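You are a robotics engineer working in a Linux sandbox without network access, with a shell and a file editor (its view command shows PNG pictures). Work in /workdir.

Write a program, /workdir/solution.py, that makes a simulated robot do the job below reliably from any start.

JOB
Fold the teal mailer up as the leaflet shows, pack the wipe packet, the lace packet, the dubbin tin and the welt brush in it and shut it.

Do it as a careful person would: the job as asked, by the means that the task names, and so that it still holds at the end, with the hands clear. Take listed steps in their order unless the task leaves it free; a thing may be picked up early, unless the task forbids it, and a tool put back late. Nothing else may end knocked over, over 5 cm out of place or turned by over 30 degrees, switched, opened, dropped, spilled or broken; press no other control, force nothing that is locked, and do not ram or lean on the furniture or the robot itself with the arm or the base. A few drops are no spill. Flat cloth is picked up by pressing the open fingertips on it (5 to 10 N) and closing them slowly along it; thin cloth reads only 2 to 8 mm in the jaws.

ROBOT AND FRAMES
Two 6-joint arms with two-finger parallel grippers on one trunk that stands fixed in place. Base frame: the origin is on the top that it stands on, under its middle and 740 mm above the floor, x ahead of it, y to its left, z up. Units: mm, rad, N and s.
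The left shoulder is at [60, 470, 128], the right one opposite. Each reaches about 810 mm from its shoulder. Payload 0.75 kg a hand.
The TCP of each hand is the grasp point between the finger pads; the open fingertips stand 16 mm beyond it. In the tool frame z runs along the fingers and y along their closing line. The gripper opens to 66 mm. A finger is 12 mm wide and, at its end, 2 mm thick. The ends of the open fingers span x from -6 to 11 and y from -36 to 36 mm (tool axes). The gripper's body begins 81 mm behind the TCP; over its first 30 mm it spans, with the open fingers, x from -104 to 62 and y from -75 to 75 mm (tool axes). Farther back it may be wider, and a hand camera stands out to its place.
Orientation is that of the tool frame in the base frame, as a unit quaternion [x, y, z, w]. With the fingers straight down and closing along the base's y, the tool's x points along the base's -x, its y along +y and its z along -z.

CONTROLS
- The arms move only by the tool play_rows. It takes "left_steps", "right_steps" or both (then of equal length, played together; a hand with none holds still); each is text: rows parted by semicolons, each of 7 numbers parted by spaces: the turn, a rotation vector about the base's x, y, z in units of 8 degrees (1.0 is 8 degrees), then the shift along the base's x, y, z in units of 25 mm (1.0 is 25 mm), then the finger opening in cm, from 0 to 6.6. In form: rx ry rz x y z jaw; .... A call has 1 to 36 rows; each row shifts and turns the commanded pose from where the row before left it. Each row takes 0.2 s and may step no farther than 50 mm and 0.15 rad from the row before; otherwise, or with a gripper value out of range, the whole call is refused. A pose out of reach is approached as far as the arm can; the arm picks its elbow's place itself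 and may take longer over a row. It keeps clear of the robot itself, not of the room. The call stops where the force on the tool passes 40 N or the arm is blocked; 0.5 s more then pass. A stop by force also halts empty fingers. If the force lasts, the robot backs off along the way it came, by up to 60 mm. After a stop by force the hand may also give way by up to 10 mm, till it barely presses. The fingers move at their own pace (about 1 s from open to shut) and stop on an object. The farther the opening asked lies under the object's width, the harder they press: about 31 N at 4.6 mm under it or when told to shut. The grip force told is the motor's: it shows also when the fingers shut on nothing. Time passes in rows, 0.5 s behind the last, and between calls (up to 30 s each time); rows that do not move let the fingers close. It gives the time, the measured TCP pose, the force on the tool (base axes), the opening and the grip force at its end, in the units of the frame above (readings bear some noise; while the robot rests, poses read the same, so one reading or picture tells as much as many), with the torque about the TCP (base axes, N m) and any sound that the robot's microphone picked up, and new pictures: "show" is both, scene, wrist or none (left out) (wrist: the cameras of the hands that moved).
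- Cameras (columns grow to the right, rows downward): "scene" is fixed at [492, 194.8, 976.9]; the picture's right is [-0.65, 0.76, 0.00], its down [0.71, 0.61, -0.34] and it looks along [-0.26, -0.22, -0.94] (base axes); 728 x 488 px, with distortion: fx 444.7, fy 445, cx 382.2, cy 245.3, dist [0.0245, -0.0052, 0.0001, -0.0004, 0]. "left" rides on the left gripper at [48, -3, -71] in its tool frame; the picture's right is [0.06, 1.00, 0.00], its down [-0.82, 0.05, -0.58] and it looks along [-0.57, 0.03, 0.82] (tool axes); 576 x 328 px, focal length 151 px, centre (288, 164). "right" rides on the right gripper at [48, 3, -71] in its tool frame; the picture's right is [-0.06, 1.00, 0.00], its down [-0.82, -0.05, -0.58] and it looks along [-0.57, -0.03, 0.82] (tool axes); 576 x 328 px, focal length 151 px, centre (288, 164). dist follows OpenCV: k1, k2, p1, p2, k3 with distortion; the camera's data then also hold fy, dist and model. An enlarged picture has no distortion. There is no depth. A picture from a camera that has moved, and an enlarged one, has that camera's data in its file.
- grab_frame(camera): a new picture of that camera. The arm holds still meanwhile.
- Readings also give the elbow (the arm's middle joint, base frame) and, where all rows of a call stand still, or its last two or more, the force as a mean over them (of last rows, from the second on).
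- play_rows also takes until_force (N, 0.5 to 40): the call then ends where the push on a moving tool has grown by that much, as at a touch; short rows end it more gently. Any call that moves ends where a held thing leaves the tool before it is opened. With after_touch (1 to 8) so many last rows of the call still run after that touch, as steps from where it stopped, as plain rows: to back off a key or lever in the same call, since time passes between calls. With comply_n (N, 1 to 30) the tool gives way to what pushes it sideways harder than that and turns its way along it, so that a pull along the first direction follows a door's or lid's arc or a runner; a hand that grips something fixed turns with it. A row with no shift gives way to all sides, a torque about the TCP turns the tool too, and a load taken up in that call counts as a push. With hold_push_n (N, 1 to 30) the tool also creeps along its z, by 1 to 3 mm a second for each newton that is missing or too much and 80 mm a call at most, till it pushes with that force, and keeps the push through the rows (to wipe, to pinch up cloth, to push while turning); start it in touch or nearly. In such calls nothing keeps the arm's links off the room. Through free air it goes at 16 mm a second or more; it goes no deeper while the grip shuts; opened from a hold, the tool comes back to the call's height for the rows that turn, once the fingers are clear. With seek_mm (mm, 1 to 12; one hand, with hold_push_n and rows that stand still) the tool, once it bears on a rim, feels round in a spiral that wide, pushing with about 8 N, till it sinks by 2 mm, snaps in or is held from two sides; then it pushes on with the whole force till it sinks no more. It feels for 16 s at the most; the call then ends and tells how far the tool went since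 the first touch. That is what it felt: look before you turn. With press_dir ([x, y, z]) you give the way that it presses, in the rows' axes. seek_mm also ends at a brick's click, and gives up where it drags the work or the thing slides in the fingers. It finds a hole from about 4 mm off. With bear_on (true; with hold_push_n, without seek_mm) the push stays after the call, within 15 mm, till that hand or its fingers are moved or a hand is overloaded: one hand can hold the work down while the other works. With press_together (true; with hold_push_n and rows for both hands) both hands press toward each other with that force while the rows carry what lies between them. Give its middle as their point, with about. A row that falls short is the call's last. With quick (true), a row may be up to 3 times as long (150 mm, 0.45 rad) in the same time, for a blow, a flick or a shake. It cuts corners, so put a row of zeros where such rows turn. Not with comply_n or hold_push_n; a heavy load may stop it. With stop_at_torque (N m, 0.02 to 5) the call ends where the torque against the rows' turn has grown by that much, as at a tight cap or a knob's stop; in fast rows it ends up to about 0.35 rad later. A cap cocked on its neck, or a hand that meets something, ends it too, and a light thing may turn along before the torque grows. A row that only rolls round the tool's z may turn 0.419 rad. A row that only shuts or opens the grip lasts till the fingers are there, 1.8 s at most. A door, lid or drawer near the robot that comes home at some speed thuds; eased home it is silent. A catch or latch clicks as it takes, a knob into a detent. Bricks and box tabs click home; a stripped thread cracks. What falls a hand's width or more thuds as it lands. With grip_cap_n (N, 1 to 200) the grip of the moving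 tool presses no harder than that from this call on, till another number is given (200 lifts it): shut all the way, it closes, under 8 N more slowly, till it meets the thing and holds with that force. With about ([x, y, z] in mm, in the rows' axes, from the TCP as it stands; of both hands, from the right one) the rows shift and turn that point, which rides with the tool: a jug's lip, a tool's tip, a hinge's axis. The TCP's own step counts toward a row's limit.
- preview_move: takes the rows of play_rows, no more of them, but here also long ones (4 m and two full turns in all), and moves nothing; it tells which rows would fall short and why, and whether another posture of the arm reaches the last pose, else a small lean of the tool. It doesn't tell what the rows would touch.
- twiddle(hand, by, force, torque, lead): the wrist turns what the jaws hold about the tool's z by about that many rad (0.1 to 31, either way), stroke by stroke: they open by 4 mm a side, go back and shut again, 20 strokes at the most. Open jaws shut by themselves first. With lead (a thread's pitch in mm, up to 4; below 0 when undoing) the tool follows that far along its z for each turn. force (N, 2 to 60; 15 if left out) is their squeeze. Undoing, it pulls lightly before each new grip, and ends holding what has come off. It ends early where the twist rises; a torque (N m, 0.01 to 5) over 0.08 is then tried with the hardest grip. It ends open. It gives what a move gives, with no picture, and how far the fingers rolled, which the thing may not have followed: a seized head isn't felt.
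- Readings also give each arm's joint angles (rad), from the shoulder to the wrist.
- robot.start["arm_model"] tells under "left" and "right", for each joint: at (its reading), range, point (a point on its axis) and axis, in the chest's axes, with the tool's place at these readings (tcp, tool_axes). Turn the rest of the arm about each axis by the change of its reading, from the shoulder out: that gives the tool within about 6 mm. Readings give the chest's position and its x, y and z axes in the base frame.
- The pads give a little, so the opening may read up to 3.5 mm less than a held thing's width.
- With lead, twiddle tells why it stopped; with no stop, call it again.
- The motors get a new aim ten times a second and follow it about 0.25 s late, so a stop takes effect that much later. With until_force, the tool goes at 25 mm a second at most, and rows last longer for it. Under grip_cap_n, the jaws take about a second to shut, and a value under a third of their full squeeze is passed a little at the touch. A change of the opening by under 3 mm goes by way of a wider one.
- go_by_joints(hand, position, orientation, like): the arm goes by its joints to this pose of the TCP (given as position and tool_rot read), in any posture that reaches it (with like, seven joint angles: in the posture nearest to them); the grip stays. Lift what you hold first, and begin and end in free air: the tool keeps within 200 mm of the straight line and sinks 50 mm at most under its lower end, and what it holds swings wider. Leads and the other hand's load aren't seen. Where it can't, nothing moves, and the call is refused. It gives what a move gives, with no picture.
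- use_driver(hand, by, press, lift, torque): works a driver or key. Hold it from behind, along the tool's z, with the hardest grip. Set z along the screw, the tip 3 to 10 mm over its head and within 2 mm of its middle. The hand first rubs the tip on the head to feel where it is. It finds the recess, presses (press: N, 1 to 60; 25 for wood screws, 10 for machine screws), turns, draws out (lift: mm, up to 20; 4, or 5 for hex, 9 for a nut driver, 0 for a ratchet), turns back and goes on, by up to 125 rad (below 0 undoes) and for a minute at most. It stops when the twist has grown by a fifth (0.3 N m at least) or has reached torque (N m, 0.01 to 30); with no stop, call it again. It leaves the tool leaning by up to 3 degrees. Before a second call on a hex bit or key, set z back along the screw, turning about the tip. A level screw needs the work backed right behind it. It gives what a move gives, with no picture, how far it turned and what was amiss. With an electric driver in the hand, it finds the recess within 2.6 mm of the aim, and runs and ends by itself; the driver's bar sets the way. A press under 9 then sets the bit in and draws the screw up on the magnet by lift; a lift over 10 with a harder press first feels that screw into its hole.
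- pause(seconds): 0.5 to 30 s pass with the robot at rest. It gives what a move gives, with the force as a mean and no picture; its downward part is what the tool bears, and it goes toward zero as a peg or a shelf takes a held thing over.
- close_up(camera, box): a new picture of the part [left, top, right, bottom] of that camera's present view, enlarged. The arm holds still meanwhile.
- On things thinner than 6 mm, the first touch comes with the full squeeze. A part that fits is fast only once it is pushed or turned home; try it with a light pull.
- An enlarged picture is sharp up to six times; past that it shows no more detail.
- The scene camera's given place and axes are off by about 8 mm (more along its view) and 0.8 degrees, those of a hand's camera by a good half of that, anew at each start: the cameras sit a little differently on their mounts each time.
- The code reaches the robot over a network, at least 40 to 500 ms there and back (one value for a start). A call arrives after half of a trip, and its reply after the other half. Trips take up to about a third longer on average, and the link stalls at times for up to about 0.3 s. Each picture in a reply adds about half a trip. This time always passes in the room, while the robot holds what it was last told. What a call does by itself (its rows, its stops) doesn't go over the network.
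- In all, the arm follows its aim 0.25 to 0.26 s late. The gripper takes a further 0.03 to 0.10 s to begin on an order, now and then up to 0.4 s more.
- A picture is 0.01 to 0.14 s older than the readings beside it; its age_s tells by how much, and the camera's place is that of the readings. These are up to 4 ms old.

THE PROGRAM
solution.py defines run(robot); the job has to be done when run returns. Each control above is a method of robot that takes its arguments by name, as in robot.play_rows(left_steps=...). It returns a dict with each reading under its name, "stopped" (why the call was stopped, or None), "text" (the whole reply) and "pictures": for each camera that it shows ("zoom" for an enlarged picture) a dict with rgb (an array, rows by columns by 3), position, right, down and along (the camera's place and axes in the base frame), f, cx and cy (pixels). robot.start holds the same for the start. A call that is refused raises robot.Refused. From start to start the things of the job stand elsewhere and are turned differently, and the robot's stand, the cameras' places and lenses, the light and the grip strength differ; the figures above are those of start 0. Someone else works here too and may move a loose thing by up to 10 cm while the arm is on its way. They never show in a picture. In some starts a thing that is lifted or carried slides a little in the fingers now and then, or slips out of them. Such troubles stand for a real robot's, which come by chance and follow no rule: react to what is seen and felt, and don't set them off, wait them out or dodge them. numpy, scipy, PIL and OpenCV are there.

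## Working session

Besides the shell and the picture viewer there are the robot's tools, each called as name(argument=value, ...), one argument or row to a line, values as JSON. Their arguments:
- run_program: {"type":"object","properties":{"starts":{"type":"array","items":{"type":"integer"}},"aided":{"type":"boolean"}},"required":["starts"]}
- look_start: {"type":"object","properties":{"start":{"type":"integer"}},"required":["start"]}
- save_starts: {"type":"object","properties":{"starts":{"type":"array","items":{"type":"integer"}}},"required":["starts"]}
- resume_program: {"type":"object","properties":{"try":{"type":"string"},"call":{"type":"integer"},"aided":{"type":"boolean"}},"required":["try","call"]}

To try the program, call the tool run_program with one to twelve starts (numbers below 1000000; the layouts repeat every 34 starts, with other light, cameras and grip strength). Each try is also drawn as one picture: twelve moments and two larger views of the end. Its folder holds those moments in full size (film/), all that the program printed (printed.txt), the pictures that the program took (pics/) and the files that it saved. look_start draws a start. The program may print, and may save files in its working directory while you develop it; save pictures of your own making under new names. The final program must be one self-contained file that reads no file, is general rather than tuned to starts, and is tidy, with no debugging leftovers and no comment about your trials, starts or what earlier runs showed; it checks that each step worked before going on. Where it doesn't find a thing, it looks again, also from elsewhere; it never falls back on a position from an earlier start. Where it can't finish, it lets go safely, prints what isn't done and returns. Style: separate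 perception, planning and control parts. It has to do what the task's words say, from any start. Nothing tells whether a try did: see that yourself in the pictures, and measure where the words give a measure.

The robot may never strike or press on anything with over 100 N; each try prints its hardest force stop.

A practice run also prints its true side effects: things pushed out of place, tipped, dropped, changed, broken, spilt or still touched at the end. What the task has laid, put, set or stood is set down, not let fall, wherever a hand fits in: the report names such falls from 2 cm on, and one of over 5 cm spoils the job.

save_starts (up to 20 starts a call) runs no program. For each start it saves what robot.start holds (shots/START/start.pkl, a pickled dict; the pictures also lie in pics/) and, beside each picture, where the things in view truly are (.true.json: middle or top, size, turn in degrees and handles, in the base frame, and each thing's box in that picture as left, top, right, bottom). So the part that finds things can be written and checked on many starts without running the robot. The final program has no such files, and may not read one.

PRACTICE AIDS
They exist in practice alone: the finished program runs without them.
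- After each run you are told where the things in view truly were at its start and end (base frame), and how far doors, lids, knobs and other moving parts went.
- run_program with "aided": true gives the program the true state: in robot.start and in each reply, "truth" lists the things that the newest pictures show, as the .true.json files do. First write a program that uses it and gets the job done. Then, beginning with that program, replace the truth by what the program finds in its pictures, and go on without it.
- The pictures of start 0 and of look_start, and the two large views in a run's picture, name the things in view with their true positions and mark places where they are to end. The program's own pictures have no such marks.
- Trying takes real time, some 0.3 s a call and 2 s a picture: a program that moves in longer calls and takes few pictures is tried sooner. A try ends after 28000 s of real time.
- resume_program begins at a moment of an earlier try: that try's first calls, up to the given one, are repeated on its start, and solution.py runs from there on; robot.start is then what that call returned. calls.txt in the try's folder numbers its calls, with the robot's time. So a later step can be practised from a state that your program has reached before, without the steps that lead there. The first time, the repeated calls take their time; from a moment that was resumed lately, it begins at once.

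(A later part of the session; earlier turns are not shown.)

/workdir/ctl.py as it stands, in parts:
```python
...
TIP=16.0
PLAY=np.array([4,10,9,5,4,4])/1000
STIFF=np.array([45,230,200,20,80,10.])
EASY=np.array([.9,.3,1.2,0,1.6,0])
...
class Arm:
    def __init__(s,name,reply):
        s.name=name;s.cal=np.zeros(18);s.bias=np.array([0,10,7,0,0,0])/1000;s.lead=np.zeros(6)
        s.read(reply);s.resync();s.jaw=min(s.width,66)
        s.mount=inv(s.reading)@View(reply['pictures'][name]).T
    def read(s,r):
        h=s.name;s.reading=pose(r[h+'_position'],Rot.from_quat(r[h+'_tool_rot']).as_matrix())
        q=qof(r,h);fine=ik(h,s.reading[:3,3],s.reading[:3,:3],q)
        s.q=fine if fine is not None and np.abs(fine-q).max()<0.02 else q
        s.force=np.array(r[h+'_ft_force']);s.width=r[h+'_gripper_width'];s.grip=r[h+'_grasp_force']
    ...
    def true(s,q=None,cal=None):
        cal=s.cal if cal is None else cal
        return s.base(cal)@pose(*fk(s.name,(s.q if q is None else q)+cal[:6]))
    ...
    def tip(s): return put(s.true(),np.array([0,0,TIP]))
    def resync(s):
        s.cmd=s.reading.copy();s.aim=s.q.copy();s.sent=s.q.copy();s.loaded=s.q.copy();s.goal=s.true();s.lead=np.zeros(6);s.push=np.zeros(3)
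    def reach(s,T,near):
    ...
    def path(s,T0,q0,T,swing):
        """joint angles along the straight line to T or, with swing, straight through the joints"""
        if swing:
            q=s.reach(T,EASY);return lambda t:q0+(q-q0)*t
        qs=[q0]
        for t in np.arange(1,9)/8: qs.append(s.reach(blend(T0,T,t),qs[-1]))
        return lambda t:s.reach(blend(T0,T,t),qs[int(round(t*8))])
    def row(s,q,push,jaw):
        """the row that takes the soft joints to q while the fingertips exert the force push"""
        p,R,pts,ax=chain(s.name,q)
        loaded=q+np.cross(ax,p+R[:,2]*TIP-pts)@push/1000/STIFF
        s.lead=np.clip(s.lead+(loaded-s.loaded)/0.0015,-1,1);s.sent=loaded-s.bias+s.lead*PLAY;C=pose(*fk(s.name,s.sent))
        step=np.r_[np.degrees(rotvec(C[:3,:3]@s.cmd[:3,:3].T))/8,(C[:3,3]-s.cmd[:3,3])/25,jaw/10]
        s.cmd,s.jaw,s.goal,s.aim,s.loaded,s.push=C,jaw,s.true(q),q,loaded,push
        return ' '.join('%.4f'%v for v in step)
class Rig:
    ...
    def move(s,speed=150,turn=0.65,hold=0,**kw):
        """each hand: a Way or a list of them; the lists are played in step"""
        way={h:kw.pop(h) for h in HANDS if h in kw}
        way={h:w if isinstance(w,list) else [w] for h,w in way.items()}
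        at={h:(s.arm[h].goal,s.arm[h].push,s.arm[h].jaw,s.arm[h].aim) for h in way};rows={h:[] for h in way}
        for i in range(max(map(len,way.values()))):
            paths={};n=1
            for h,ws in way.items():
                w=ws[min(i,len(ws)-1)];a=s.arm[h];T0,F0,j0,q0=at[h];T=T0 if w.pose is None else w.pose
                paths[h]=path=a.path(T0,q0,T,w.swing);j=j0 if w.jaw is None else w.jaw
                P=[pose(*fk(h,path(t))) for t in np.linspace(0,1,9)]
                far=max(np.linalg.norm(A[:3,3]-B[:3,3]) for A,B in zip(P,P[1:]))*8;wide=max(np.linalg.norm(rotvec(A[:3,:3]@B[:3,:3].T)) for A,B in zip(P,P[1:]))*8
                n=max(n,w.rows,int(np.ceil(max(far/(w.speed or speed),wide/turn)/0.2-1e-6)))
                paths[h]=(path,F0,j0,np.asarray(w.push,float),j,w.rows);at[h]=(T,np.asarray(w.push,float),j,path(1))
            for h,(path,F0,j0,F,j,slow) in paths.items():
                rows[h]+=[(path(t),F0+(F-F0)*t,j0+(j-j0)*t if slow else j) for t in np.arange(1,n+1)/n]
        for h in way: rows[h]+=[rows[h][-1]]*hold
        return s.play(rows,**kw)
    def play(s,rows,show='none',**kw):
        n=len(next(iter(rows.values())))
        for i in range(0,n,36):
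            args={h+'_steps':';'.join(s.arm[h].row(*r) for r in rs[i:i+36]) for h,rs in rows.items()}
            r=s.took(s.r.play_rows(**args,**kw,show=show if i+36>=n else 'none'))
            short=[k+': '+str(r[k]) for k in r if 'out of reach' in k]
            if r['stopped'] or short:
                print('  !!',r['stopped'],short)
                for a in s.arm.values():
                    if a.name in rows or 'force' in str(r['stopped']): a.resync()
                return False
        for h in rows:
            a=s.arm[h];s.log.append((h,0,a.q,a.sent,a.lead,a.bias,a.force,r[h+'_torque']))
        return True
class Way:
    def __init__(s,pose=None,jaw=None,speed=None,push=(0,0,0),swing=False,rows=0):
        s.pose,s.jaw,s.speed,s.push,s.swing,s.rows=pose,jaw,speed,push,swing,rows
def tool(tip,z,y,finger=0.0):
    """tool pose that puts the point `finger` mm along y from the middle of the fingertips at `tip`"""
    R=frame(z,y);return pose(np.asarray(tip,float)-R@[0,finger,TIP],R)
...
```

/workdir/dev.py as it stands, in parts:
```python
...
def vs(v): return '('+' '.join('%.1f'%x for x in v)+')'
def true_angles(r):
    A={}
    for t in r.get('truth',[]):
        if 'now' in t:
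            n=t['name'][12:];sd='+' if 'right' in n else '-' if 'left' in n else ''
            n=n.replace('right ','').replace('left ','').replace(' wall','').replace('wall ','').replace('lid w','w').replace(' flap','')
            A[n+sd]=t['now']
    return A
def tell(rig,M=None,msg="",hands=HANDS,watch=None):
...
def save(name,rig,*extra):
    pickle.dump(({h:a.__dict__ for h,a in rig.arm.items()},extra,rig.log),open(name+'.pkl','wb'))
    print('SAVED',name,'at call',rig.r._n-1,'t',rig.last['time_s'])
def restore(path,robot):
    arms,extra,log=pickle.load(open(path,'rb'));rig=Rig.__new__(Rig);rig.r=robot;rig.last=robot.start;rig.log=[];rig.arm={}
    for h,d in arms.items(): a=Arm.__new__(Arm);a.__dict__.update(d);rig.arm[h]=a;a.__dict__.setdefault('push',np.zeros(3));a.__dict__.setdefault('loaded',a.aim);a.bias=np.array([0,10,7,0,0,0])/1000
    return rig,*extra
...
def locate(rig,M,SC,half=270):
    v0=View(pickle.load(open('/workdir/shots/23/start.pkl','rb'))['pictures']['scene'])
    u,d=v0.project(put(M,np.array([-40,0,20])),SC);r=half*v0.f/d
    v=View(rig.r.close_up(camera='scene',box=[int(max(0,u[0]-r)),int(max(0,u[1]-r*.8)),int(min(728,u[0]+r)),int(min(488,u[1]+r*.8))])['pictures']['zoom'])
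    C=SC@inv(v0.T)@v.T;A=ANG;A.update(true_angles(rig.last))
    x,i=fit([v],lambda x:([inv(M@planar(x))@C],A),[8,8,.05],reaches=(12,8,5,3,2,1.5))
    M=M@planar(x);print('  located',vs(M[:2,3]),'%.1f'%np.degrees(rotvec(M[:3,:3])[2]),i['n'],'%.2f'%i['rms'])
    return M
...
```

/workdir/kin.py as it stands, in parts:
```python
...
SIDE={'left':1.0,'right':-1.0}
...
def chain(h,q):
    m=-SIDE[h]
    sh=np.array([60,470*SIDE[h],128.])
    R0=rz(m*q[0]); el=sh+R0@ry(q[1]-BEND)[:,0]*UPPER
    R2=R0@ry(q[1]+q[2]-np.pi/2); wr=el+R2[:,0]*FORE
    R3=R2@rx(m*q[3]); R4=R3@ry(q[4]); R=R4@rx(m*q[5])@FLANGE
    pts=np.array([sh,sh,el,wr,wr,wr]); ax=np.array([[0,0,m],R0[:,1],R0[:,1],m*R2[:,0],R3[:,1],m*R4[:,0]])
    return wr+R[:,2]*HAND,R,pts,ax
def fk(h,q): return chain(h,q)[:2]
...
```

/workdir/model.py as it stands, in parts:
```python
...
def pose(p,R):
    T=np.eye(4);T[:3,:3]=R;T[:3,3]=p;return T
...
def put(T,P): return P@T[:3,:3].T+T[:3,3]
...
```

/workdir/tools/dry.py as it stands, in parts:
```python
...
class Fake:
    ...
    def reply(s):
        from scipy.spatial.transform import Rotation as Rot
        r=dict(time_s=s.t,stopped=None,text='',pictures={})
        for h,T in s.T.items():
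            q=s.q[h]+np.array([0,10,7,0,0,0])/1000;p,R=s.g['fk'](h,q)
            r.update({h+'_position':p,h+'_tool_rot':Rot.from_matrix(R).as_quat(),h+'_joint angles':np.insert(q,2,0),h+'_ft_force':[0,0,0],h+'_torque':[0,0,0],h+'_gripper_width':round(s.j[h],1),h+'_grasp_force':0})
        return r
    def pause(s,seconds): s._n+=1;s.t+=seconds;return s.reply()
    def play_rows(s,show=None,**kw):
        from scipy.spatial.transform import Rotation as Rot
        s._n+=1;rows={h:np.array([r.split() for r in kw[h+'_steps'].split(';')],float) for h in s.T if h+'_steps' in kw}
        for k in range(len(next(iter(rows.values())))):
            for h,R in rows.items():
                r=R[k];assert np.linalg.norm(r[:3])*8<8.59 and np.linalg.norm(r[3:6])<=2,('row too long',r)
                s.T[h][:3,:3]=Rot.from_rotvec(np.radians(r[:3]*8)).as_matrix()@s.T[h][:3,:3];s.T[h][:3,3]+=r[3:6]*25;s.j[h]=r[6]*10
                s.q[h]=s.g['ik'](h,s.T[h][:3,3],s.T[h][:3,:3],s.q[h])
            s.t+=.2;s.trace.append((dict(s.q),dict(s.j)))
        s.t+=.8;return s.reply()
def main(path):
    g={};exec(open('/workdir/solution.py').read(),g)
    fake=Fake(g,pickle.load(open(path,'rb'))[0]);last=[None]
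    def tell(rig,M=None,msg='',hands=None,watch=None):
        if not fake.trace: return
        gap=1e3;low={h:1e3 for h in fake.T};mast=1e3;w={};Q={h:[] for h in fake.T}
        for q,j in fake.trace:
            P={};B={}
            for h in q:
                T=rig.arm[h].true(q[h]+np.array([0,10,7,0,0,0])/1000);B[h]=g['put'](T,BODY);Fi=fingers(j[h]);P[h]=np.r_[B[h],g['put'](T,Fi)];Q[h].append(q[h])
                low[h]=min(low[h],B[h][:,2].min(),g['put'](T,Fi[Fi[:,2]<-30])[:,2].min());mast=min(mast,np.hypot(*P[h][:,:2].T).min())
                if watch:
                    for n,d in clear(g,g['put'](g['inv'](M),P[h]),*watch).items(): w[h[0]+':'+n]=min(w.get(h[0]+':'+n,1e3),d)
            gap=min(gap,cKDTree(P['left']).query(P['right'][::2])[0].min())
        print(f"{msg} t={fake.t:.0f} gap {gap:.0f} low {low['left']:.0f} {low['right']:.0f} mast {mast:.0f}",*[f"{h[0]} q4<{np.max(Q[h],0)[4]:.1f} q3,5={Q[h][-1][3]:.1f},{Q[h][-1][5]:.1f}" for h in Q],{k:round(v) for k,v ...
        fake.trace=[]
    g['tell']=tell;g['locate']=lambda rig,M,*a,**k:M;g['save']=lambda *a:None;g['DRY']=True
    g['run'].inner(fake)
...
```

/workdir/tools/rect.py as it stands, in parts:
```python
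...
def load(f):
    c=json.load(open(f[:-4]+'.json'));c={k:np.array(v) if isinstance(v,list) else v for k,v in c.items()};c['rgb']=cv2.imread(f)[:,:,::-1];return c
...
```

```bash
cd /workdir && cat > tools/sag.py <<'EOF'
import sys; sys.path.insert(0,'.')
from kin import *
import pickle
np.set_printoptions(precision=1,suppress=True,linewidth=200)
def feats(h,q):
    p,R,pts,ax=chain(h,q);g=np.array([0,0,-1.]);mom=lambda c,n:np.r_[np.cross(ax,c-pts)[:n]@g,np.zeros(6-n)]/1000
    return np.array([mom(pts[3],6)*[1,1,1,0,0,0],mom(pts[2],2),np.cross(ax,R[:,2])@g,np.cross(ax,R[:,0])@g]).T
for f in sys.argv[1:]:
    L=pickle.load(open(f,'rb'))
    for h in SIDE:
        D=[l for l in L if l[0]==h];E=np.array([(l[2]-l[3])*1000 for l in D]);S=np.array([l[1] for l in D])
        b=(E[::2]+E[1::2])/2;pl=-(E[::2]-E[1::2])/2*S[::2];X=np.array([feats(h,l[2]) for l in D[::2]])
        print(f,h,'play',pl.mean(0),pl.std(0),'bias',b.mean(0),b.std(0))
        for j in range(1,5):
            A=X[:,j][:,np.abs(X[:,j]).max(0)>1e-6];k=np.linalg.lstsq(A,b[:,j],rcond=None)[0];print('   ',j,k,'res %.2f'%(A@k-b[:,j]).std(),'play~|b| %.2f'%np.corrcoef(pl[:,j],np.abs(b[:,j]))[0,1])
print(np.c_[b,pl,[l[2][4] for l in D[::2]]])
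EOF
python3 tools/sag.py runs/016*/id.pkl
```

```text
runs/016_start2/id.pkl left play [ 1.5 11.4  8.3  4.5  5.1  1.2] [2.7 2.8 2.2 2.7 1.9 4.3] bias [-1.8 11.6  6.8 -2.1  1.3  1.1] [2.5 4.9 1.8 3.7 2.6 3.4]
    1 [18.1 36.4  5.9 -5.3] res 1.73 play~|b| 0.43
    2 [32.5  1.8  3.4] res 1.65 play~|b| -0.00
    3 [ 9.3 -0.1] res 2.72 play~|b| -0.25
    4 [ 1.3 -4. ] res 2.06 play~|b| 0.07
runs/016_start2/id.pkl right play [ 1.7 11.9 10.2  4.2  6.1  1.2] [2.5 1.7 1.7 4.7 1.8 5.6] bias [-1.8 10.3  8.2 -1.8  1.6  0.6] [2.5 4.5 1.4 3.4 1.7 3.2]
    1 [19.9 21.5  1.7 -4.3] res 1.39 play~|b| 0.71
    2 [31.4  3.7 -0.1] res 1.33 play~|b| -0.01
    3 [ 7.7 -1.4] res 2.48 play~|b| 0.28
    4 [ 0.3 -2.8] res 1.80 play~|b| -0.22
runs/016_start5/id.pkl left play [ 2.8 10.6  7.5  1.7  4.9  3.8] [2.8 3.6 2.  3.8 2.5 4.8] bias [-1.5 10.7  7.3 -4.3  1.1  1.9] [2.4 5.1 2.7 3.8 3.6 5.1]
    1 [27.9 14.4 -1.2 -0.7] res 1.56 play~|b| 0.80
    2 [19.5  2.3 -5.2] res 2.16 play~|b| -0.30
    3 [9.8 2.3] res 3.66 play~|b| -0.34
    4 [ 2.8 -1.2] res 3.50 play~|b| -0.15
runs/016_start5/id.pkl right play [ 2.4 10.5  8.   2.6  3.2  2.8] [2.7 2.5 1.7 3.1 2.3 1.7] bias [-1.6 10.7  7.2 -0.5  0.7  0.9] [2.9 6.9 3.  5.9 3.2 5.7]
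    1 [21.  41.9 -1.2 -1. ] res 2.00 play~|b| 0.55
    2 [25.8  8.2 -0.7] res 1.63 play~|b| -0.07
    3 [ 8.5 -2.9] res 4.88 play~|b| -0.78
    4 [ 0.6 -0.3] res 3.17 play~|b| -0.42
[[  1.2  14.    6.2   3.    0.1   3.1   2.3   8.4   7.1   4.3   5.7   1.6   1.2]
 [ -7.   20.4   5.3  -3.    0.9   2.5  -4.2  10.4   3.5   3.1   0.8   3.2   1.2]
 [  1.4  20.5   3.4  -3.3   1.2   9.3   2.8  13.4   8.5   3.5   2.6   4.3   1.7]
 [ -2.5  11.2  10.4   3.5  -4.1  -3.3   5.5  10.5   7.9   2.1   4.2   3.7   0.7]
 [  2.8   1.5  13.5  12.3  -5.5 -10.7   3.1   4.3   6.7  -1.7   2.6   5.1   0.3]
 [  0.7  13.9   4.9   0.3   3.5   1.1   2.9  10.6   9.4   1.5   5.2   0.3   1.5]
 [ -6.3  -2.9   7.4 -13.5   5.8  11.3  -2.1   8.9   8.2  -5.1  -3.2   4.7  -1. ]
 [ -0.9  12.    7.8  -4.4   1.4   2.1   2.7  13.2   7.7   3.7   3.2   2.3   1.6]
 [ -4.    6.1   8.6   0.    2.1  -5.8   4.6  10.9   7.9   3.5   4.2   4.1   1. ]
 [ -0.6   4.8   7.9  -0.9  -2.7   0.5   3.5  10.   10.5   5.    5.3   0.8   1. ]
 [ -2.   16.5   2.    3.8   3.7  -1.7   3.5  11.8   8.9   4.5   4.    3.9   1.8]
 [ -2.2   9.8   9.   -3.9   2.    2.2   4.7  13.8   9.7   7.2   3.5  -0.1   0.6]]
```

```bash
cd /workdir && python3 - <<'EOF'
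s=open('ctl.py').read()
s=s.replace("""        loaded=q+np.cross(ax,p+R[:,2]*TIP-pts)@push/1000/STIFF
        s.lead=np.clip(s.lead+(loaded-s.loaded)/0.0015,-1,1);s.sent=loaded-s.bias+s.lead*PLAY;C=pose(*fk(s.name,s.sent))
""","""        loaded=q+np.cross(ax,p+R[:,2]*TIP+R[:,1]*push[3]-pts)@push[:3]/1000/STIFF
        reach=lambda c:-np.cross(ax,c)[:,2]
        sag=reach(pts[3]-pts)*[0,22,27,0,0,0]/1e6+reach(pts[2]-pts)*[0,28,0,0,0,0]/1e6+reach(R[:,2])*[0,3,4,9,2,0]/1e3
        s.lead=np.clip(s.lead+(loaded-s.loaded)/0.0015,-1,1);s.sent=loaded-sag+s.trim+s.lead*PLAY;C=pose(*fk(s.name,s.sent))
""")
s=s.replace("s.bias=np.array([0,10,7,0,0,0])/1000;","s.trim=np.zeros(6);").replace("s.push=np.zeros(3)","s.push=np.zeros(4)").replace("a.lead,a.bias,a.force","a.lead,a.trim,a.force").replace("push=(0,0,0),swing","push=(0,0,0,0),swing")
s=s.replace("PLAY=np.array([4,10,9,5,4,4])/1000\nSTIFF=np.array([45,230,200,20,80,10.])","PLAY=np.array([3.5,10.5,8.5,4,4.5,3])/1000\nSTIFF=np.array([45,265,227,25,70,10.])")
s=s.replace("class Way:","""    def settle(s,*hands,within=0.7):
        \"\"\"in free air: work the joints through their friction until the fingertips stand where they should\"\"\"
        for _ in range(4):
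            off=[s.arm[h] for h in hands if s.arm[h].miss()>within]
            if not off: return
            for a in off:
                e=a.aim-a.q;far=np.abs(e)>0.0007;along=a.lead*np.sign(e)>0.9
                a.trim=a.trim+np.clip(e,-.015,.015)*far*np.where(along,1,.3);a.lead=np.where(far,np.sign(e),a.lead)
            s.play({a.name:[(a.aim,a.push,a.jaw)] for a in off})
class Way:""")
s=s.replace("    def resync(s):","""    def miss(s):
        tips=np.array([[0,s.jaw/2,TIP],[0,-s.jaw/2,TIP]]);return np.linalg.norm(put(s.true(),tips)-put(s.goal,tips),axis=1).max()
    def resync(s):""")
s=s.replace("            for h,ws in way.items():\n","            for h,ws in way.items():\n                if ws[min(i,len(ws)-1)].swing: s.arm[h].trim=s.arm[h].trim*0.4\n")
open('ctl.py','w').write(s)
s=open('dev.py').read()
s=s.replace("a.__dict__.setdefault('push',np.zeros(3))","a.__dict__.setdefault('push',np.zeros(4));a.__dict__.setdefault('trim',np.zeros(6))").replace(";a.bias=np.array([0,10,7,0,0,0])/1000","")
open('dev.py','w').write(s)
s=open('tools/dry.py').read()
s=s.replace("q=s.q[h]+np.array([0,10,7,0,0,0])/1000;p,R","q=s.q[h] if s.rig is None else s.rig.arm[h].aim;p,R").replace("T=rig.arm[h].true(q[h]+np.array([0,10,7,0,0,0])/1000)","T=rig.arm[h].true(q[h])")
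s=s.replace("s.t+=.2;s.trace.append((dict(s.q),dict(s.j)))","s.t+=.2;s.trace.append(({h:s.aims[h].pop(0) if s.aims[h] else s.rig.arm[h].aim for h in s.T},dict(s.j)))")
s=s.replace("    g['tell']=tell;","""    fake.aims={h:[] for h in fake.T};row=g['Arm'].row;rest=g['restore']
    def row2(a,q,*r): fake.aims[a.name].append(q);return row(a,q,*r)
    def rest2(*a): out=rest(*a);fake.rig=out[0];return out
    g['Arm'].row=row2;g['restore']=rest2
    g['tell']=tell;""")
open('tools/dry.py','w').write(s)
EOF
cat > steps.py <<'EOF'
HAND_AT={1:'left',-1:'right'}
UP=np.array([0,0,1.])
def sind(a): return np.sin(np.radians(a))
def cosd(a): return np.cos(np.radians(a))
class Job:
    def __init__(s,rig,M): s.rig=rig;s.M=M
    def at(s,side,tip,z,y,jaw=0,finger=0,push=(0,0,0),close=None,**kw):
        """a Way in the mailer's frame, written for the left hand and mirrored for the right; finger +-1 puts that fingertip at tip"""
        m=np.diag([1.,side,1,1]);off=finger*(jaw/2+1);T=s.M@m@tool(tip,z,y,off)@m
        return Way(T,jaw if close is None else close,push=np.r_[s.M[:3,:3]@m[:3,:3]@np.asarray(push,float),off*side],**kw)
    def go(s,sides,ways,settle=False,**kw):
        sides=np.atleast_1d(sides);ok=s.rig.move(**{HAND_AT[k]:ways(k) if callable(ways) else ways for k in sides},**kw)
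        if settle: s.rig.settle(*[HAND_AT[k] for k in sides])
        return ok
    def up(s,side,dz=60,**kw):
        T=s.rig.arm[HAND_AT[side]].goal.copy();T[2,3]+=dz;return Way(T,**kw)
    def pin(s,side,X,Y,lean=(0,-.55),force=12):
        z=[*lean,-1];W=lambda h,**k:s.at(side,(X,Y,h),z,[0,1,0],**k)
        s.go(side,[W(80,swing=True),W(12),W(3.5,speed=25),W(3.5,push=(0,0,-force),rows=3)],hold=1)
    def roll(s,sides,hinge,out,R,angle=55,flip=1,press=12,cap=9,low=1.0):
        """raise a flat panel: one fingertip presses on its crease, the other is drawn against its edge, and the hand rolls with it"""
        out=np.array([*out,0.]);jaw=min(66,R+7);tilt=np.degrees((3-low)/jaw)
        def W(k,a,dz=0,f=0,shift=0,**kw):
            e=out*cosd(a-tilt)+UP*sind(a-tilt);n=out*sind(a-tilt)-UP*cosd(a-tilt)
            return s.at(k,np.r_[hinge,3+dz]+out*(R+2.5-jaw+shift),n,e*flip,jaw,-flip,push=-UP*f,**kw)
        s.go(sides,lambda k:[W(k,0,75,swing=True),W(k,0,12),W(k,0,5,speed=25)],settle=True);tell(s.rig,s.M,'above')
        s.go(sides,lambda k:[W(k,0,0,speed=15),W(k,0,f=press,rows=2)]);tell(s.rig,s.M,'press')
        s.go(sides,lambda k:[W(k,0,f=press,close=R-6,rows=0)],hold=2,grip_cap_n=cap);tell(s.rig,s.M,'close')
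        for a0,a1 in ((0,10),(10,30),(30,angle)):
            s.go(sides,lambda k:[W(k,a,f=press,close=R-6) for a in np.linspace(a0,a1,4)[1:]],turn=0.4);tell(s.rig,s.M,f'roll {a1}')
        s.go(sides,lambda k:[W(k,angle,f=press/2,close=66,rows=0)],hold=2,grip_cap_n=200);tell(s.rig,s.M,'open')
        s.go(sides,lambda k:[W(k,angle,5,close=66),W(k,angle-20,70,close=66)]);tell(s.rig,s.M,'off')
    def shove(s,side,hinge,out,a0,a1,R=46,lean=(0,0),y=None,tilt=50,force=0):
        """push a raised panel over with the shut fingers"""
        out=np.array([*out,0.]);up=UP
        def W(a,r=R,f=0,**k):
            e=out*cosd(a)+up*sind(a);n=out*sind(a)-up*cosd(a);t=np.interp(a,[60,100,160],[tilt,40,5])
            return s.at(side,np.r_[hinge,1.5]+e*r+n*3,-out*sind(t)-up*cosd(t)+np.r_[lean,0]*cosd(t),out if y is None else y,push=-n*f,**k)
        s.go(side,[W(35,R+45,swing=True),W(a0-12,R+25)],settle=True);s.go(side,W(a0-8,speed=40));tell(s.rig,s.M,'behind')
        for b0,b1 in ((a0,60),(60,100),(100,140),(140,a1)): s.go(side,[W(a) for a in np.linspace(b0,b1,4)],speed=60);tell(s.rig,s.M,f'over {b1}')
        s.go(side,[W(a1,f=force,rows=2)],speed=60,hold=1);tell(s.rig,s.M,'over')
        s.go(side,[W(a) for a in np.linspace(a1,70,6)]+[W(70,R+45)],speed=80);tell(s.rig,s.M,'back')
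EOF
cat > e.py <<'EOF'
@quiet
def run(robot):
    rig,M,SC=restore('/workdir/runs/008_start23/cal.pkl',robot);J=Job(rig,M)
    J.roll(1,(59,45),(1,0),60.7);J.M=locate(rig,J.M,SC)
    J.go(1,J.at(1,(120,150,100),(0,0,-1),(1,0,0)))
    J.pin(-1,-15,40,force=15);tell(rig,J.M,'pin')
    J.shove(1,(59,55),(1,0),25,165,lean=(0,-.6),force=2);J.M=locate(rig,J.M,SC)
    save('front',rig,J.M,SC)
    J.go([1,-1],lambda k:[J.up(k,70),J.at(k,(-60,160,110),(0,0,-1),(0,1,0),swing=True)])
    J.roll([1,-1],(-88,95),(0,1),54.4,angle=40);J.M=locate(rig,J.M,SC)
    save('x',rig,J.M,SC)
EOF
./mk runs/008_start23/cal.pkl
```

```text
Traceback (most recent call last):
  File "/workdir/tools/dry.py", line 68, in <module>
    if __name__=='__main__': main(sys.argv[1])
                             ~~~~^^^^^^^^^^^^^
  File "/workdir/tools/dry.py", line 48, in main
    fake=Fake(g,pickle.load(open(path,'rb'))[0]);last=[None]
  File "/workdir/tools/dry.py", line 27, in __init__
    s.g=g;s._n=1;s.t=0;s.T={h:d['cmd'].copy() for h,d in arms.items()};s.q={h:d['q'] for h,d in arms.items()};s.j={h:d['jaw'] for h,d in arms.items()};s.start=s.reply();s.rig=None;s.trace=[]
                                                                                                                                                               ~~~~~~~^^
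  File "/workdir/tools/dry.py", line 32, in reply
    q=s.q[h] if s.rig is None else s.rig.arm[h].aim;p,R=s.g['fk'](h,q)
                ^^^^^
AttributeError: 'Fake' object has no attribute 'rig'
```

```bash
cd /workdir && sed -i 's/s.start=s.reply();s.rig=None;/s.rig=None;s.start=s.reply();/; s/def play_rows(s,show=None,\*\*kw)/def play_rows(s,show=None,**kw)/' tools/dry.py && ./mk runs/008_start23/cal.pkl | cut -c1-110
```

```text
above t=4 gap 165 low 53 218 mast 247 l q4<1.4 q3,5=-0.0,-0.6 r q4<1.4 q3,5=-0.0,0.7 
press t=6 gap 193 low 48 218 mast 247 l q4<1.2 q3,5=-0.0,-0.6 r q4<1.4 q3,5=-0.0,0.7 
close t=7 gap 194 low 49 218 mast 247 l q4<1.2 q3,5=-0.0,-0.6 r q4<1.4 q3,5=-0.0,0.7 
roll 10 t=9 gap 190 low 49 218 mast 228 l q4<1.1 q3,5=-0.2,-0.5 r q4<1.4 q3,5=-0.0,0.7 
roll 30 t=11 gap 189 low 39 218 mast 186 l q4<1.0 q3,5=-0.7,-0.1 r q4<1.4 q3,5=-0.0,0.7 
roll 55 t=13 gap 192 low 21 218 mast 117 l q4<1.0 q3,5=-1.2,0.5 r q4<1.4 q3,5=-0.0,0.7 
open t=14 gap 216 low 16 218 mast 117 l q4<1.0 q3,5=-1.2,0.5 r q4<1.4 q3,5=-0.0,0.7 
off t=16 gap 167 low 21 218 mast 117 l q4<1.1 q3,5=-0.7,-0.1 r q4<1.4 q3,5=-0.0,0.7 
pin t=22 gap 107 low 127 36 mast 165 l q4<1.3 q3,5=-0.1,-0.8 r q4<1.4 q3,5=0.5,0.8 
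behind t=27 gap 116 low 8 36 mast 165 l q4<1.8 q3,5=0.7,-1.3 r q4<0.4 q3,5=0.5,0.8 
over 60 t=28 gap 112 low 14 36 mast 165 l q4<1.7 q3,5=0.7,-1.3 r q4<0.4 q3,5=0.5,0.8 
over 100 t=30 gap 101 low 35 36 mast 165 l q4<1.6 q3,5=0.7,-1.3 r q4<0.4 q3,5=0.5,0.8 
over 140 t=32 gap 70 low 57 36 mast 165 l q4<1.4 q3,5=0.7,-1.3 r q4<0.4 q3,5=0.5,0.8 
over 165 t=33 gap 55 low 44 36 mast 165 l q4<0.8 q3,5=0.7,-1.3 r q4<0.4 q3,5=0.5,0.8 
over t=35 gap 55 low 44 36 mast 165 l q4<0.6 q3,5=0.7,-1.3 r q4<0.4 q3,5=0.5,0.8 
back t=38 gap 55 low 44 36 mast 165 l q4<1.7 q3,5=0.7,-1.2 r q4<0.4 q3,5=0.5,0.8 
above t=46 gap 83 low 53 53 mast 123 l q4<1.8 q3,5=-0.1,1.3 r q4<1.2 q3,5=-0.0,1.4 
press t=47 gap 99 low 48 48 mast 123 l q4<0.8 q3,5=-0.1,1.3 r q4<0.8 q3,5=-0.0,1.4 
close t=49 gap 99 low 48 48 mast 123 l q4<0.8 q3,5=-0.1,1.3 r q4<0.8 q3,5=-0.0,1.4 
roll 10 t=50 gap 60 low 49 49 mast 113 l q4<1.1 q3,5=-0.1,1.3 r q4<1.1 q3,5=-0.1,1.4 
roll 30 t=52 gap 0 low 39 39 mast 92 l q4<1.5 q3,5=-0.2,1.4 r q4<1.5 q3,5=-0.1,1.4 
roll 40 t=53 gap 0 low 33 33 mast 84 l q4<1.7 q3,5=-0.2,1.4 r q4<1.8 q3,5=-0.1,1.4 
open t=55 gap 0 low 27 27 mast 84 l q4<1.7 q3,5=-0.2,1.4 r q4<1.8 q3,5=-0.1,1.4 
off t=56 gap 0 low 32 32 mast 84 l q4<1.7 q3,5=-0.1,1.3 r q4<1.8 q3,5=-0.1,1.4 
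```

```bash
cd /workdir && python3 - <<'EOF'
s=open('e.py').read()
s=s.replace("J.at(k,(-60,160,110),(0,0,-1)","J.at(k,(-60,200-40*k,110),(0,0,-1)").replace("J.roll([1,-1],(-88,95),(0,1),54.4,angle=40)","J.roll(1,(-85,95),(0,1),54.4,angle=55)")
open('e.py','w').write(s)
EOF
./mk runs/008_start23/cal.pkl | cut -c1-110 | tail -4
```

```text
roll 30 t=52 gap 153 low 39 158 mast 103 l q4<1.5 q3,5=-0.2,1.4 r q4<1.2 q3,5=-0.0,1.2 
roll 55 t=54 gap 109 low 21 158 mast 87 l q4<2.0 q3,5=-0.2,1.4 r q4<1.2 q3,5=-0.0,1.2 
open t=55 gap 109 low 14 158 mast 87 l q4<2.0 q3,5=-0.2,1.4 r q4<1.2 q3,5=-0.0,1.2 
off t=57 gap 101 low 19 158 mast 87 l q4<2.1 q3,5=-0.2,1.3 r q4<1.2 q3,5=-0.0,1.2 
```

resume_program(
  try="008_start23",
  call=9,
  aided=true,
)

```text
start 23: the program ran to its end; ended at 124 s after 41 calls; force stops 0; side effects: none; picture: runs/017_start23/film.png
truly, at the start (base frame, mm): teal mailer middle [228.0, 7.0, 2.0], turned 88.0 degrees; wipe packet middle [173.0, 325.0, 9.0], turned 32.0 degrees; teal mailer inside top [224.0, 7.0, 3.0], turned 88.0 degrees; lace packet middle [69.0, 249.0, 9.0], turned -11.0 degrees; dubbin tin middle [171.0, -372.0, 9.0], turned -29.0 degrees; welt brush middle [247.0, -301.0, 10.0], turned 85.0 degrees; teal mailer left front ear middle [313.0, -117.0, 2.0], turned to -0.0 degrees (shut 90.0, open 0.0); teal mailer right front ear middle [320.0, 125.0, 2.0], turned to -0.0 degrees (shut 90.0, open 0.0); teal mailer left inner wall middle [222.0, -190.0, 2.0], turned to 0.0 degrees (shut 90.0, open 0.0); teal mailer front wall middle [317.0, 4.0, 2.0], turned to 0.0 degrees (shut 90.0, open 0.0); teal mailer left wall top middle [223.0, -156.0, 2.0], turned to 0.0 degrees (shut 90.0, open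 0.0); teal mailer left outer wall middle [224.0, -122.0, 2.0], turned to -0.0 degrees (shut 90.0, open 0.0); teal mailer right outer wall middle [232.0, 135.0, 2.0], turned to -0.0 degrees (shut 90.0, open 0.0); teal mailer right wall top middle [233.0, 169.0, 2.0], turned to 0.0 degrees (shut 90.0, open 0.0); teal mailer right inner wall middle [234.0, 203.0, 2.0], turned to 0.0 degrees (shut 90.0, open 0.0); teal mailer right back ear middle [143.0, 130.0, 2.0], turned to 0.0 degrees (shut 90.0, open 0.0)
truly, at the end (base frame, mm): teal mailer middle [226.0, 3.0, 2.0], turned 88.0 degrees; wipe packet middle [173.0, 325.0, 9.0], turned 32.0 degrees; teal mailer inside top [222.0, 4.0, 3.0], turned 88.0 degrees; lace packet middle [69.0, 249.0, 9.0], turned -11.0 degrees; dubbin tin middle [171.0, -372.0, 9.0], turned -29.0 degrees; welt brush middle [247.0, -301.0, 10.0], turned 85.0 degrees; teal mailer right back ear middle [141.0, 125.0, 12.0], turned to 24.0 degrees (shut 90.0, open 0.0); teal mailer right outer wall middle [230.0, 132.0, 2.0], turned to 0.1 degrees (shut 90.0, open 0.0); teal mailer right lid wing middle [51.0, 118.0, 2.0], turned to 0.2 degrees (shut 90.0, open 0.0); teal mailer right wall top middle [231.0, 166.0, 2.0], turned to 0.0 degrees (shut 90.0, open 0.0); teal mailer left inner wall middle [220.0, -193.0, 2.0], turned to -0.0 degrees (shut 90.0, open 0.0); teal mailer back wall middle [136.0, 6.0, 2.0], turned to -0.0 degrees (shut 90.0, open 0.0); teal mailer right inner wall middle [232.0, 200.0, 2.0], turned to 0.0 degrees (shut 90.0, open 0.0); teal mailer left wall top middle [221.0, -159.0, 2.0], turned to -0.0 degrees (shut 90.0, open 0.0); teal mailer left back ear middle [134.0, -115.0, 2.0], turned to 0.0 degrees (shut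 90.0, open 0.0); teal mailer left outer wall middle [222.0, -125.0, 2.0], turned to 0.0 degrees (shut 90.0, open 0.0)
truly, parts that move: teal mailer left front ear turns from 90 (shut) to 0 (open) degrees: -0 at the start, -0 to -0 on the way, 0 at the end; teal mailer right front ear turns from 90 (shut) to 0 (open) degrees: -0 at the start, -0 to -0 on the way, 0 at the end; teal mailer left inner wall turns from 90 (shut) to 0 (open) degrees: 0 at the start, 0 to 0 on the way, -0 at the end; teal mailer front wall turns from 90 (shut) to 0 (open) degrees: 0 at the start, 0 to 10.4 on the way, 0.1 at the end; teal mailer left wall top turns from 90 (shut) to 0 (open) degrees: 0 at the start, 0 to 0 on the way, -0 at the end; teal mailer left outer wall turns from 90 (shut) to 0 (open) degrees: -0 at the start, -0 to 0.1 on the way, 0 at the end; teal mailer right outer wall turns from 90 (shut) to 0 (open) degrees: -0 at the start, -0 to 0.1 on the way, 0.1 at the end; teal mailer right wall top turns from 90 (shut) to 0 (open) degrees: 0 at the start, 0 to 0 on the way, 0 at the end
```

```bash
cd /workdir && ./lg | sed 's/ r(.*w[0-9.]* |/ |/' | cut -c1-150
```

```text
runs/017_start23
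above #5 l(90.4 44.0 6.1) e(0.2 -1.0 -0.8) F(3.5 -4.4 -0.9) w66.0 | (228.0 7.0 2.0) 88.0 0 
press #6 l(90.4 45.0 1.3) e(0.2 0.0 -0.6) F(0.0 -1.5 19.0) w66.0 | (228.0 7.0 2.0) 88.0 0 
close #7 l(89.0 44.9 1.5) e(-1.2 -0.1 -0.4) F(-2.3 0.0 19.5) w62.6 | (228.0 6.0 2.0) 88.0 0 
roll 10 #8 l(88.5 44.9 7.0) e(-1.3 -0.0 -0.8) F(1.9 -3.9 10.6) w62.1 | (228.0 6.0 2.0) 88.0 0 front=10
roll 30 #9 l(84.0 45.5 17.1) e(-2.0 0.6 -1.8) F(2.9 -2.7 8.4) w58.7 | (228.0 7.0 2.0) 88.0 0 
roll 55 #10 l(73.2 46.2 24.7) e(-3.0 1.1 -5.2) F(2.6 -5.2 12.6) w52.5 | (228.0 7.0 2.0) 88.0 0 
open #11 l(76.5 46.2 30.3) e(0.1 1.1 0.3) F(0.5 3.0 2.6) w65.1 | (228.0 7.0 2.0) 88.0 0 
off #12 l(86.2 45.9 90.3) e(1.6 0.8 -1.3) F(0.4 -0.3 -1.4) w66.1 | (228.0 7.0 2.0) 88.0 0 
  located (227.6 6.1) -1.7 362 0.15
pin #15 l(121.2 151.5 101.1) e(1.2 1.6 1.1) F(-0.9 1.9 -0.5) w0.4 | (228.0 7.0 2.0) 88.0 0 
behind #21 l(102.5 55.7 9.9) e(-1.4 0.7 -2.1) F(6.3 -5.3 -2.3) w0.4 | (228.0 7.0 2.0) 88.0 0 
over 60 #22 l(83.3 57.1 37.3) e(-1.3 2.1 -2.5) F(5.6 -3.8 -1.1) w0.4 | (228.0 7.0 2.0) 88.0 0 
over 100 #23 l(51.8 56.8 45.2) e(-2.2 1.7 -2.1) F(3.5 -3.6 -1.4) w0.4 | (228.0 7.0 2.0) 88.0 0 
over 140 #24 l(24.5 58.2 33.5) e(-1.1 3.1 0.2) F(3.3 -3.5 -1.1) w0.4 | (228.0 7.0 2.0) 88.0 0 
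over 165 #25 l(14.4 58.0 17.9) e(-1.0 2.9 1.7) F(2.6 -3.0 -1.1) w0.4 | (228.0 7.0 2.0) 88.0 0 
over #26 l(10.6 58.9 14.7) e(-4.7 3.7 -1.5) F(-0.1 -0.6 1.6) w0.4 | (228.0 7.0 2.0) 88.0 0 
back #27 l(93.6 55.8 87.8) e(0.5 0.9 1.9) F(-0.6 1.2 -1.1) w0.4 | (228.0 6.0 2.0) 88.0 0 
  located (227.4 5.6) -1.8 359 0.16
SAVED front at call 28 t 92.1
above #33 l(-85.2 121.8 6.9) e(-0.2 -0.4 -0.0) F(0.0 2.5 -0.3) w61.0 | (226.0 3.0 2.0) 88.0 0 
press #34 l(-85.1 123.4 1.7) e(-0.1 1.2 -0.3) F(1.2 -4.8 13.3) w61.8 | (226.0 3.0 2.0) 88.0 0 
close #35 l(-85.9 122.8 1.9) e(-1.0 0.6 -0.1) F(1.6 -3.6 14.2) w52.9 | (226.0 7.0 2.0) 88.0 0 
roll 10 #36 l(-86.2 122.9 6.7) e(-1.2 1.0 -0.8) F(-0.4 1.7 12.3) w52.2 | (226.0 7.0 2.0) 88.0 0 bear+=10
roll 30 #37 l(-86.1 119.2 15.7) e(-1.0 0.8 -2.2) F(-0.3 3.9 11.4) w52.1 | (226.0 7.0 2.0) 88.0 0 bear+=30
roll 55 #38 l(-86.1 110.9 25.0) e(-0.9 1.4 -3.4) F(-1.5 8.4 12.4) w51.0 | (226.0 7.0 2.0) 88.0 0 bear+=55
open #39 l(-85.7 110.8 29.7) e(-0.6 1.2 1.3) F(-1.5 3.5 7.8) w64.2 | (226.0 4.0 2.0) 88.0 0 bear+=24
off #40 l(-85.3 117.7 89.1) e(-0.3 0.7 -1.2) F(1.8 -5.8 -0.6) w65.9 | (226.0 3.0 2.0) 88.0 0 bear+=24
  located (225.3 2.4) -2.0 367 0.14
SAVED x at call 41 t 122.6
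```

```bash
cd /workdir && python3 - <<'EOF'
s=open('steps.py').read()
s=s.replace("""        for a0,a1 in ((0,10),(10,30),(30,angle)):
            s.go(sides,lambda k:[W(k,a,f=press,close=R-6) for a in np.linspace(a0,a1,4)[1:]],turn=0.4);tell(s.rig,s.M,f'roll {a1}')""","""        for a0,a1 in ((0,8),(8,13),(13,18),(18,25),(25,40),(40,angle)):
            s.go(sides,lambda k:[W(k,a,f=press,close=R-6) for a in np.linspace(a0,a1,3)[1:]],turn=0.4,grip_cap_n=cap if a1<30 else cap*.75);tell(s.rig,s.M,f'roll {a1} T{vs(10*np.array(s.rig.last["left_torque"]))} g{s.rig.arm["left"].grip}')""")
open('steps.py','w').write(s)
EOF
cat > e.py <<'EOF'
@quiet
def run(robot):
    rig,M,SC=restore('/workdir/runs/008_start23/cal.pkl',robot);J=Job(rig,M)
    J.roll(1,(59,45),(1,0),60.7,press=22,cap=16,low=.5);J.M=locate(rig,J.M,SC)
    if true_angles(rig.last).get('front',0)<5: return
    J.go(1,J.at(1,(120,150,100),(0,0,-1),(1,0,0)))
    J.pin(-1,-15,40,force=15);tell(rig,J.M,'pin')
    J.shove(1,(59,55),(1,0),25,165,lean=(0,-.6),force=2);J.M=locate(rig,J.M,SC)
    save('front',rig,J.M,SC)
EOF
./mk runs/008_start23/cal.pkl | cut -c1-110 | tail -1
```

```text
off t=18 gap 167 low 22 218 mast 118 l q4<1.1 q3,5=-0.7,-0.1 r q4<1.4 q3,5=-0.0,0.7 
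```

resume_program(
  try="008_start23",
  call=9,
  aided=true,
)

```text
start 23: the program ran to its end; ended at 61 s after 13 calls; force stops 0; side effects: none; picture: runs/018_start23/film.png
truly, at the start (base frame, mm): teal mailer middle [228.0, 7.0, 2.0], turned 88.0 degrees; wipe packet middle [173.0, 325.0, 9.0], turned 32.0 degrees; teal mailer inside top [224.0, 7.0, 3.0], turned 88.0 degrees; lace packet middle [69.0, 249.0, 9.0], turned -11.0 degrees; dubbin tin middle [171.0, -372.0, 9.0], turned -29.0 degrees; welt brush middle [247.0, -301.0, 10.0], turned 85.0 degrees; teal mailer left front ear middle [313.0, -117.0, 2.0], turned to -0.0 degrees (shut 90.0, open 0.0); teal mailer right front ear middle [320.0, 125.0, 2.0], turned to -0.0 degrees (shut 90.0, open 0.0); teal mailer left inner wall middle [222.0, -190.0, 2.0], turned to 0.0 degrees (shut 90.0, open 0.0); teal mailer front wall middle [317.0, 4.0, 2.0], turned to 0.0 degrees (shut 90.0, open 0.0); teal mailer left wall top middle [223.0, -156.0, 2.0], turned to 0.0 degrees (shut 90.0, open 0.0); teal mailer left outer wall middle [224.0, -122.0, 2.0], turned to -0.0 degrees (shut 90.0, open 0.0); teal mailer right outer wall middle [232.0, 135.0, 2.0], turned to -0.0 degrees (shut 90.0, open 0.0); teal mailer right wall top middle [233.0, 169.0, 2.0], turned to 0.0 degrees (shut 90.0, open 0.0); teal mailer right inner wall middle [234.0, 203.0, 2.0], turned to 0.0 degrees (shut 90.0, open 0.0); teal mailer right back ear middle [143.0, 130.0, 2.0], turned to 0.0 degrees (shut 90.0, open 0.0)
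truly, at the end (base frame, mm): teal mailer middle [225.0, 8.0, 2.0], turned 89.0 degrees; wipe packet middle [173.0, 325.0, 9.0], turned 32.0 degrees; teal mailer inside top [221.0, 8.0, 3.0], turned 89.0 degrees; lace packet middle [69.0, 249.0, 9.0], turned -11.0 degrees; dubbin tin middle [171.0, -372.0, 9.0], turned -29.0 degrees; welt brush middle [247.0, -301.0, 10.0], turned 85.0 degrees; teal mailer front wall middle [314.0, 6.0, 2.0], turned to 0.2 degrees (shut 90.0, open 0.0); teal mailer right front ear middle [316.0, 127.0, 2.0], turned to 0.0 degrees (shut 90.0, open 0.0); teal mailer right outer wall middle [228.0, 137.0, 2.0], turned to 0.6 degrees (shut 90.0, open 0.0); teal mailer right wall top middle [229.0, 171.0, 2.0], turned to -0.0 degrees (shut 90.0, open 0.0); teal mailer left front ear middle [311.0, -115.0, 2.0], turned to 0.0 degrees (shut 90.0, open 0.0); teal mailer right inner wall middle [229.0, 204.0, 3.0], turned to -0.0 degrees (shut 90.0, open 0.0); teal mailer back wall middle [136.0, 10.0, 2.0], turned to -0.1 degrees (shut 90.0, open 0.0); teal mailer right back ear middle [140.0, 131.0, 2.0], turned to 0.0 degrees (shut 90.0, open 0.0); teal mailer left outer wall middle [223.0, -121.0, 2.0], turned to 0.0 degrees (shut 90.0, open 0.0); teal mailer left inner wall middle [221.0, -188.0, 2.0], turned to -0.0 degrees (shut 90.0, open 0.0)
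truly, parts that move: teal mailer left front ear turns from 90 (shut) to 0 (open) degrees: -0 at the start, -0 to -0 on the way, 0 at the end; teal mailer right front ear turns from 90 (shut) to 0 (open) degrees: -0 at the start, -0 to -0 on the way, 0 at the end; teal mailer left inner wall turns from 90 (shut) to 0 (open) degrees: 0 at the start, 0 to 0 on the way, -0 at the end; teal mailer front wall turns from 90 (shut) to 0 (open) degrees: 0 at the start, 0 to 7.7 on the way, 0.2 at the end; teal mailer left wall top turns from 90 (shut) to 0 (open) degrees: 0 at the start, 0 to 0 on the way, -0 at the end; teal mailer left outer wall turns from 90 (shut) to 0 (open) degrees: -0 at the start, -0 to 0.1 on the way, 0 at the end; teal mailer right outer wall turns from 90 (shut) to 0 (open) degrees: -0 at the start, -0 to 0.7 on the way, 0.6 at the end; teal mailer right wall top turns from 90 (shut) to 0 (open) degrees: 0 at the start, 0 to 0 on the way, -0 at the end
```

```bash
cd /workdir && ./lg | sed 's/ r(.*w[0-9.]* |/ |/' | cut -c1-170
```

```text
runs/018_start23
above #2 l(89.8 45.2 6.4) e(-0.4 0.2 -0.3) F(-1.5 1.0 1.1) w66.0 | (228.0 7.0 2.0) 88.0 0 
press #3 l(90.1 45.3 1.2) e(-0.1 0.3 -0.5) F(1.5 -3.1 28.4) w66.0 | (228.0 7.0 2.0) 88.0 0 
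close #4 l(88.5 45.0 1.5) e(-1.7 0.0 -0.2) F(1.2 -3.5 29.7) w62.2 | (228.0 7.0 2.0) 88.0 0 
roll 8 T(1.0 7.0 0.1) g12.5 #5 l(89.1 45.4 5.7) e(-0.9 0.5 -0.8) F(4.6 -5.2 16.9) w59.7 | (227.0 7.0 2.0) 88.0 0 front=8
roll 13 T(0.7 4.8 0.8) g0.0 #6 l(86.8 45.7 7.0) e(-2.6 0.8 -2.3) F(3.3 -6.0 17.8) w54.5 | (227.0 7.0 2.0) 88.0 0 
roll 18 T(0.9 4.6 0.7) g0.2 #7 l(86.5 45.8 9.4) e(-2.1 0.9 -2.8) F(2.7 -4.1 17.2) w54.0 | (227.0 7.0 2.0) 88.0 0 
roll 25 T(0.2 3.3 0.9) g0.1 #8 l(85.5 46.2 12.3) e(-1.6 1.2 -3.7) F(4.0 -6.8 16.1) w53.3 | (227.0 7.0 2.0) 88.0 0 
roll 40 T(-1.6 2.3 0.0) g0.1 #9 l(80.4 47.8 18.5) e(-2.0 2.7 -4.9) F(5.1 -7.1 17.0) w52.7 | (226.0 7.0 2.0) 89.0 0 outer+=1
roll 55 T(-0.9 1.2 0.1) g0.0 #10 l(75.3 47.9 23.2) e(-0.9 2.6 -6.2) F(5.8 -6.9 22.8) w51.6 | (226.0 7.0 2.0) 89.0 0 outer+=1
open #11 l(78.5 47.7 28.6) e(2.0 2.6 -1.2) F(3.1 -1.6 6.8) w64.3 | (226.0 8.0 2.0) 89.0 0 outer+=1
off #12 l(87.2 47.0 88.3) e(2.4 1.8 -3.1) F(0.6 0.3 -2.5) w65.6 | (225.0 8.0 2.0) 89.0 0 outer+=1
  located (224.8 6.6) -1.3 355 0.15
```

```bash
cd /workdir
python3 - <<'EOF'
s=open('steps.py').read()
s=s.replace("((0,8),(8,13),(13,18),(18,25),(25,40),(40,angle))","((0,10),(10,25),(25,angle))").replace(",grip_cap_n=cap if a1<30 else cap*.75","")
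s=s.replace("def shove(s,side,hinge,out,a0,a1,R=46,lean=(0,0),y=None,tilt=50,force=0):","def shove(s,side,hinge,out,a0,a1,R=48,lean=(0,0),y=None,tilt=50,force=0,crease=0):")
s=s.replace("[W(a) for a in np.linspace(b0,b1,4)],speed=60","[W(a,f=crease/R) for a in np.linspace(b0,b1,4)[1:]],speed=60")
s=s.replace("[W(a) for a in np.linspace(a1,70,6)]","[W(a,f=crease/R*max(0,a-90)/(a1-90)*.5) for a in np.linspace(a1,70,6)]")
open('steps.py','w').write(s)
EOF
cat > e.py <<'EOF'
@quiet
def run(robot):
    rig,M,SC=restore('/workdir/runs/008_start23/cal.pkl',robot);J=Job(rig,M)
    J.roll([1,-1],(59,82),(1,0),60.7,press=17,cap=9,low=.5,flip=FLIP);J.M=locate(rig,J.M,SC)
    if true_angles(rig.last).get('front',10)<5: return
    save('rolled',rig,J.M,SC)
    J.go(1,J.at(1,(120,150,100),(0,0,-1),(1,0,0)))
    J.pin(-1,-15,35,force=22);tell(rig,J.M,'pin')
    J.shove(1,(59,45),(1,0),25,165,lean=(0,-.6),force=6,crease=250);J.M=locate(rig,J.M,SC)
    save('front',rig,J.M,SC)
FLIP=-1
EOF
./mk runs/008_start23/cal.pkl | cut -c1-110 | sed -n '1p;6p;8,9p;10p;15p'; sed -i 's/FLIP=-1/FLIP=1/' e.py; ./mk runs/008_start23/cal.pkl | cut -c1-110 | sed -n '1p;6p;8,9p;10p;15p'
```

```text
above t=4 gap 44 low 53 53 mast 250 l q4<1.4 q3,5=-0.0,2.5 r q4<1.4 q3,5=0.0,2.6 
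above t=4 gap 0 low 53 53 mast 250 l q4<1.4 q3,5=-0.0,-0.7 r q4<1.4 q3,5=0.0,-0.6 
roll 55 T(0.0 0.0 0.0) g0 t=13 gap 0 low 21 21 mast 121 l q4<1.0 q3,5=-1.3,0.6 r q4<1.0 q3,5=-1.2,0.6 
off t=16 gap 0 low 22 22 mast 121 l q4<1.0 q3,5=-0.7,-0.1 r q4<1.0 q3,5=-0.7,-0.0 
pin t=23 gap 2 low 127 36 mast 159 l q4<1.3 q3,5=-0.1,-0.8 r q4<1.0 q3,5=0.4,0.8 
behind t=28 gap 106 low 8 36 mast 163 l q4<1.8 q3,5=0.7,-1.3 r q4<0.4 q3,5=0.4,0.8 
over t=36 gap 42 low 45 36 mast 163 l q4<0.6 q3,5=0.7,-1.2 r q4<0.4 q3,5=0.4,0.8 Traceback (most recent call last):
  File "/workdir/tools/dry.py", line 68, in <module>
    if __name__=='__main__': main(sys.argv[1])
                             ~~~~^^^^^^^^^^^^^
  File "/workdir/tools/dry.py", line 67, in main
    g['run'].inner(fake)
    ~~~~~~~~~~~~~~^^^^^^
  File "<string>", line 423, in run
  File "<string>", line 358, in roll
  File "<string>", line 340, in go
  File "<string>", line 255, in move
  File "<string>", line 222, in path
  File "<string>", line 215, in reach
Stuck: the right hand cannot reach [306. -79.  31.] [ 1.2  0.4  1.7 -0.5  0.9  3. ]
```

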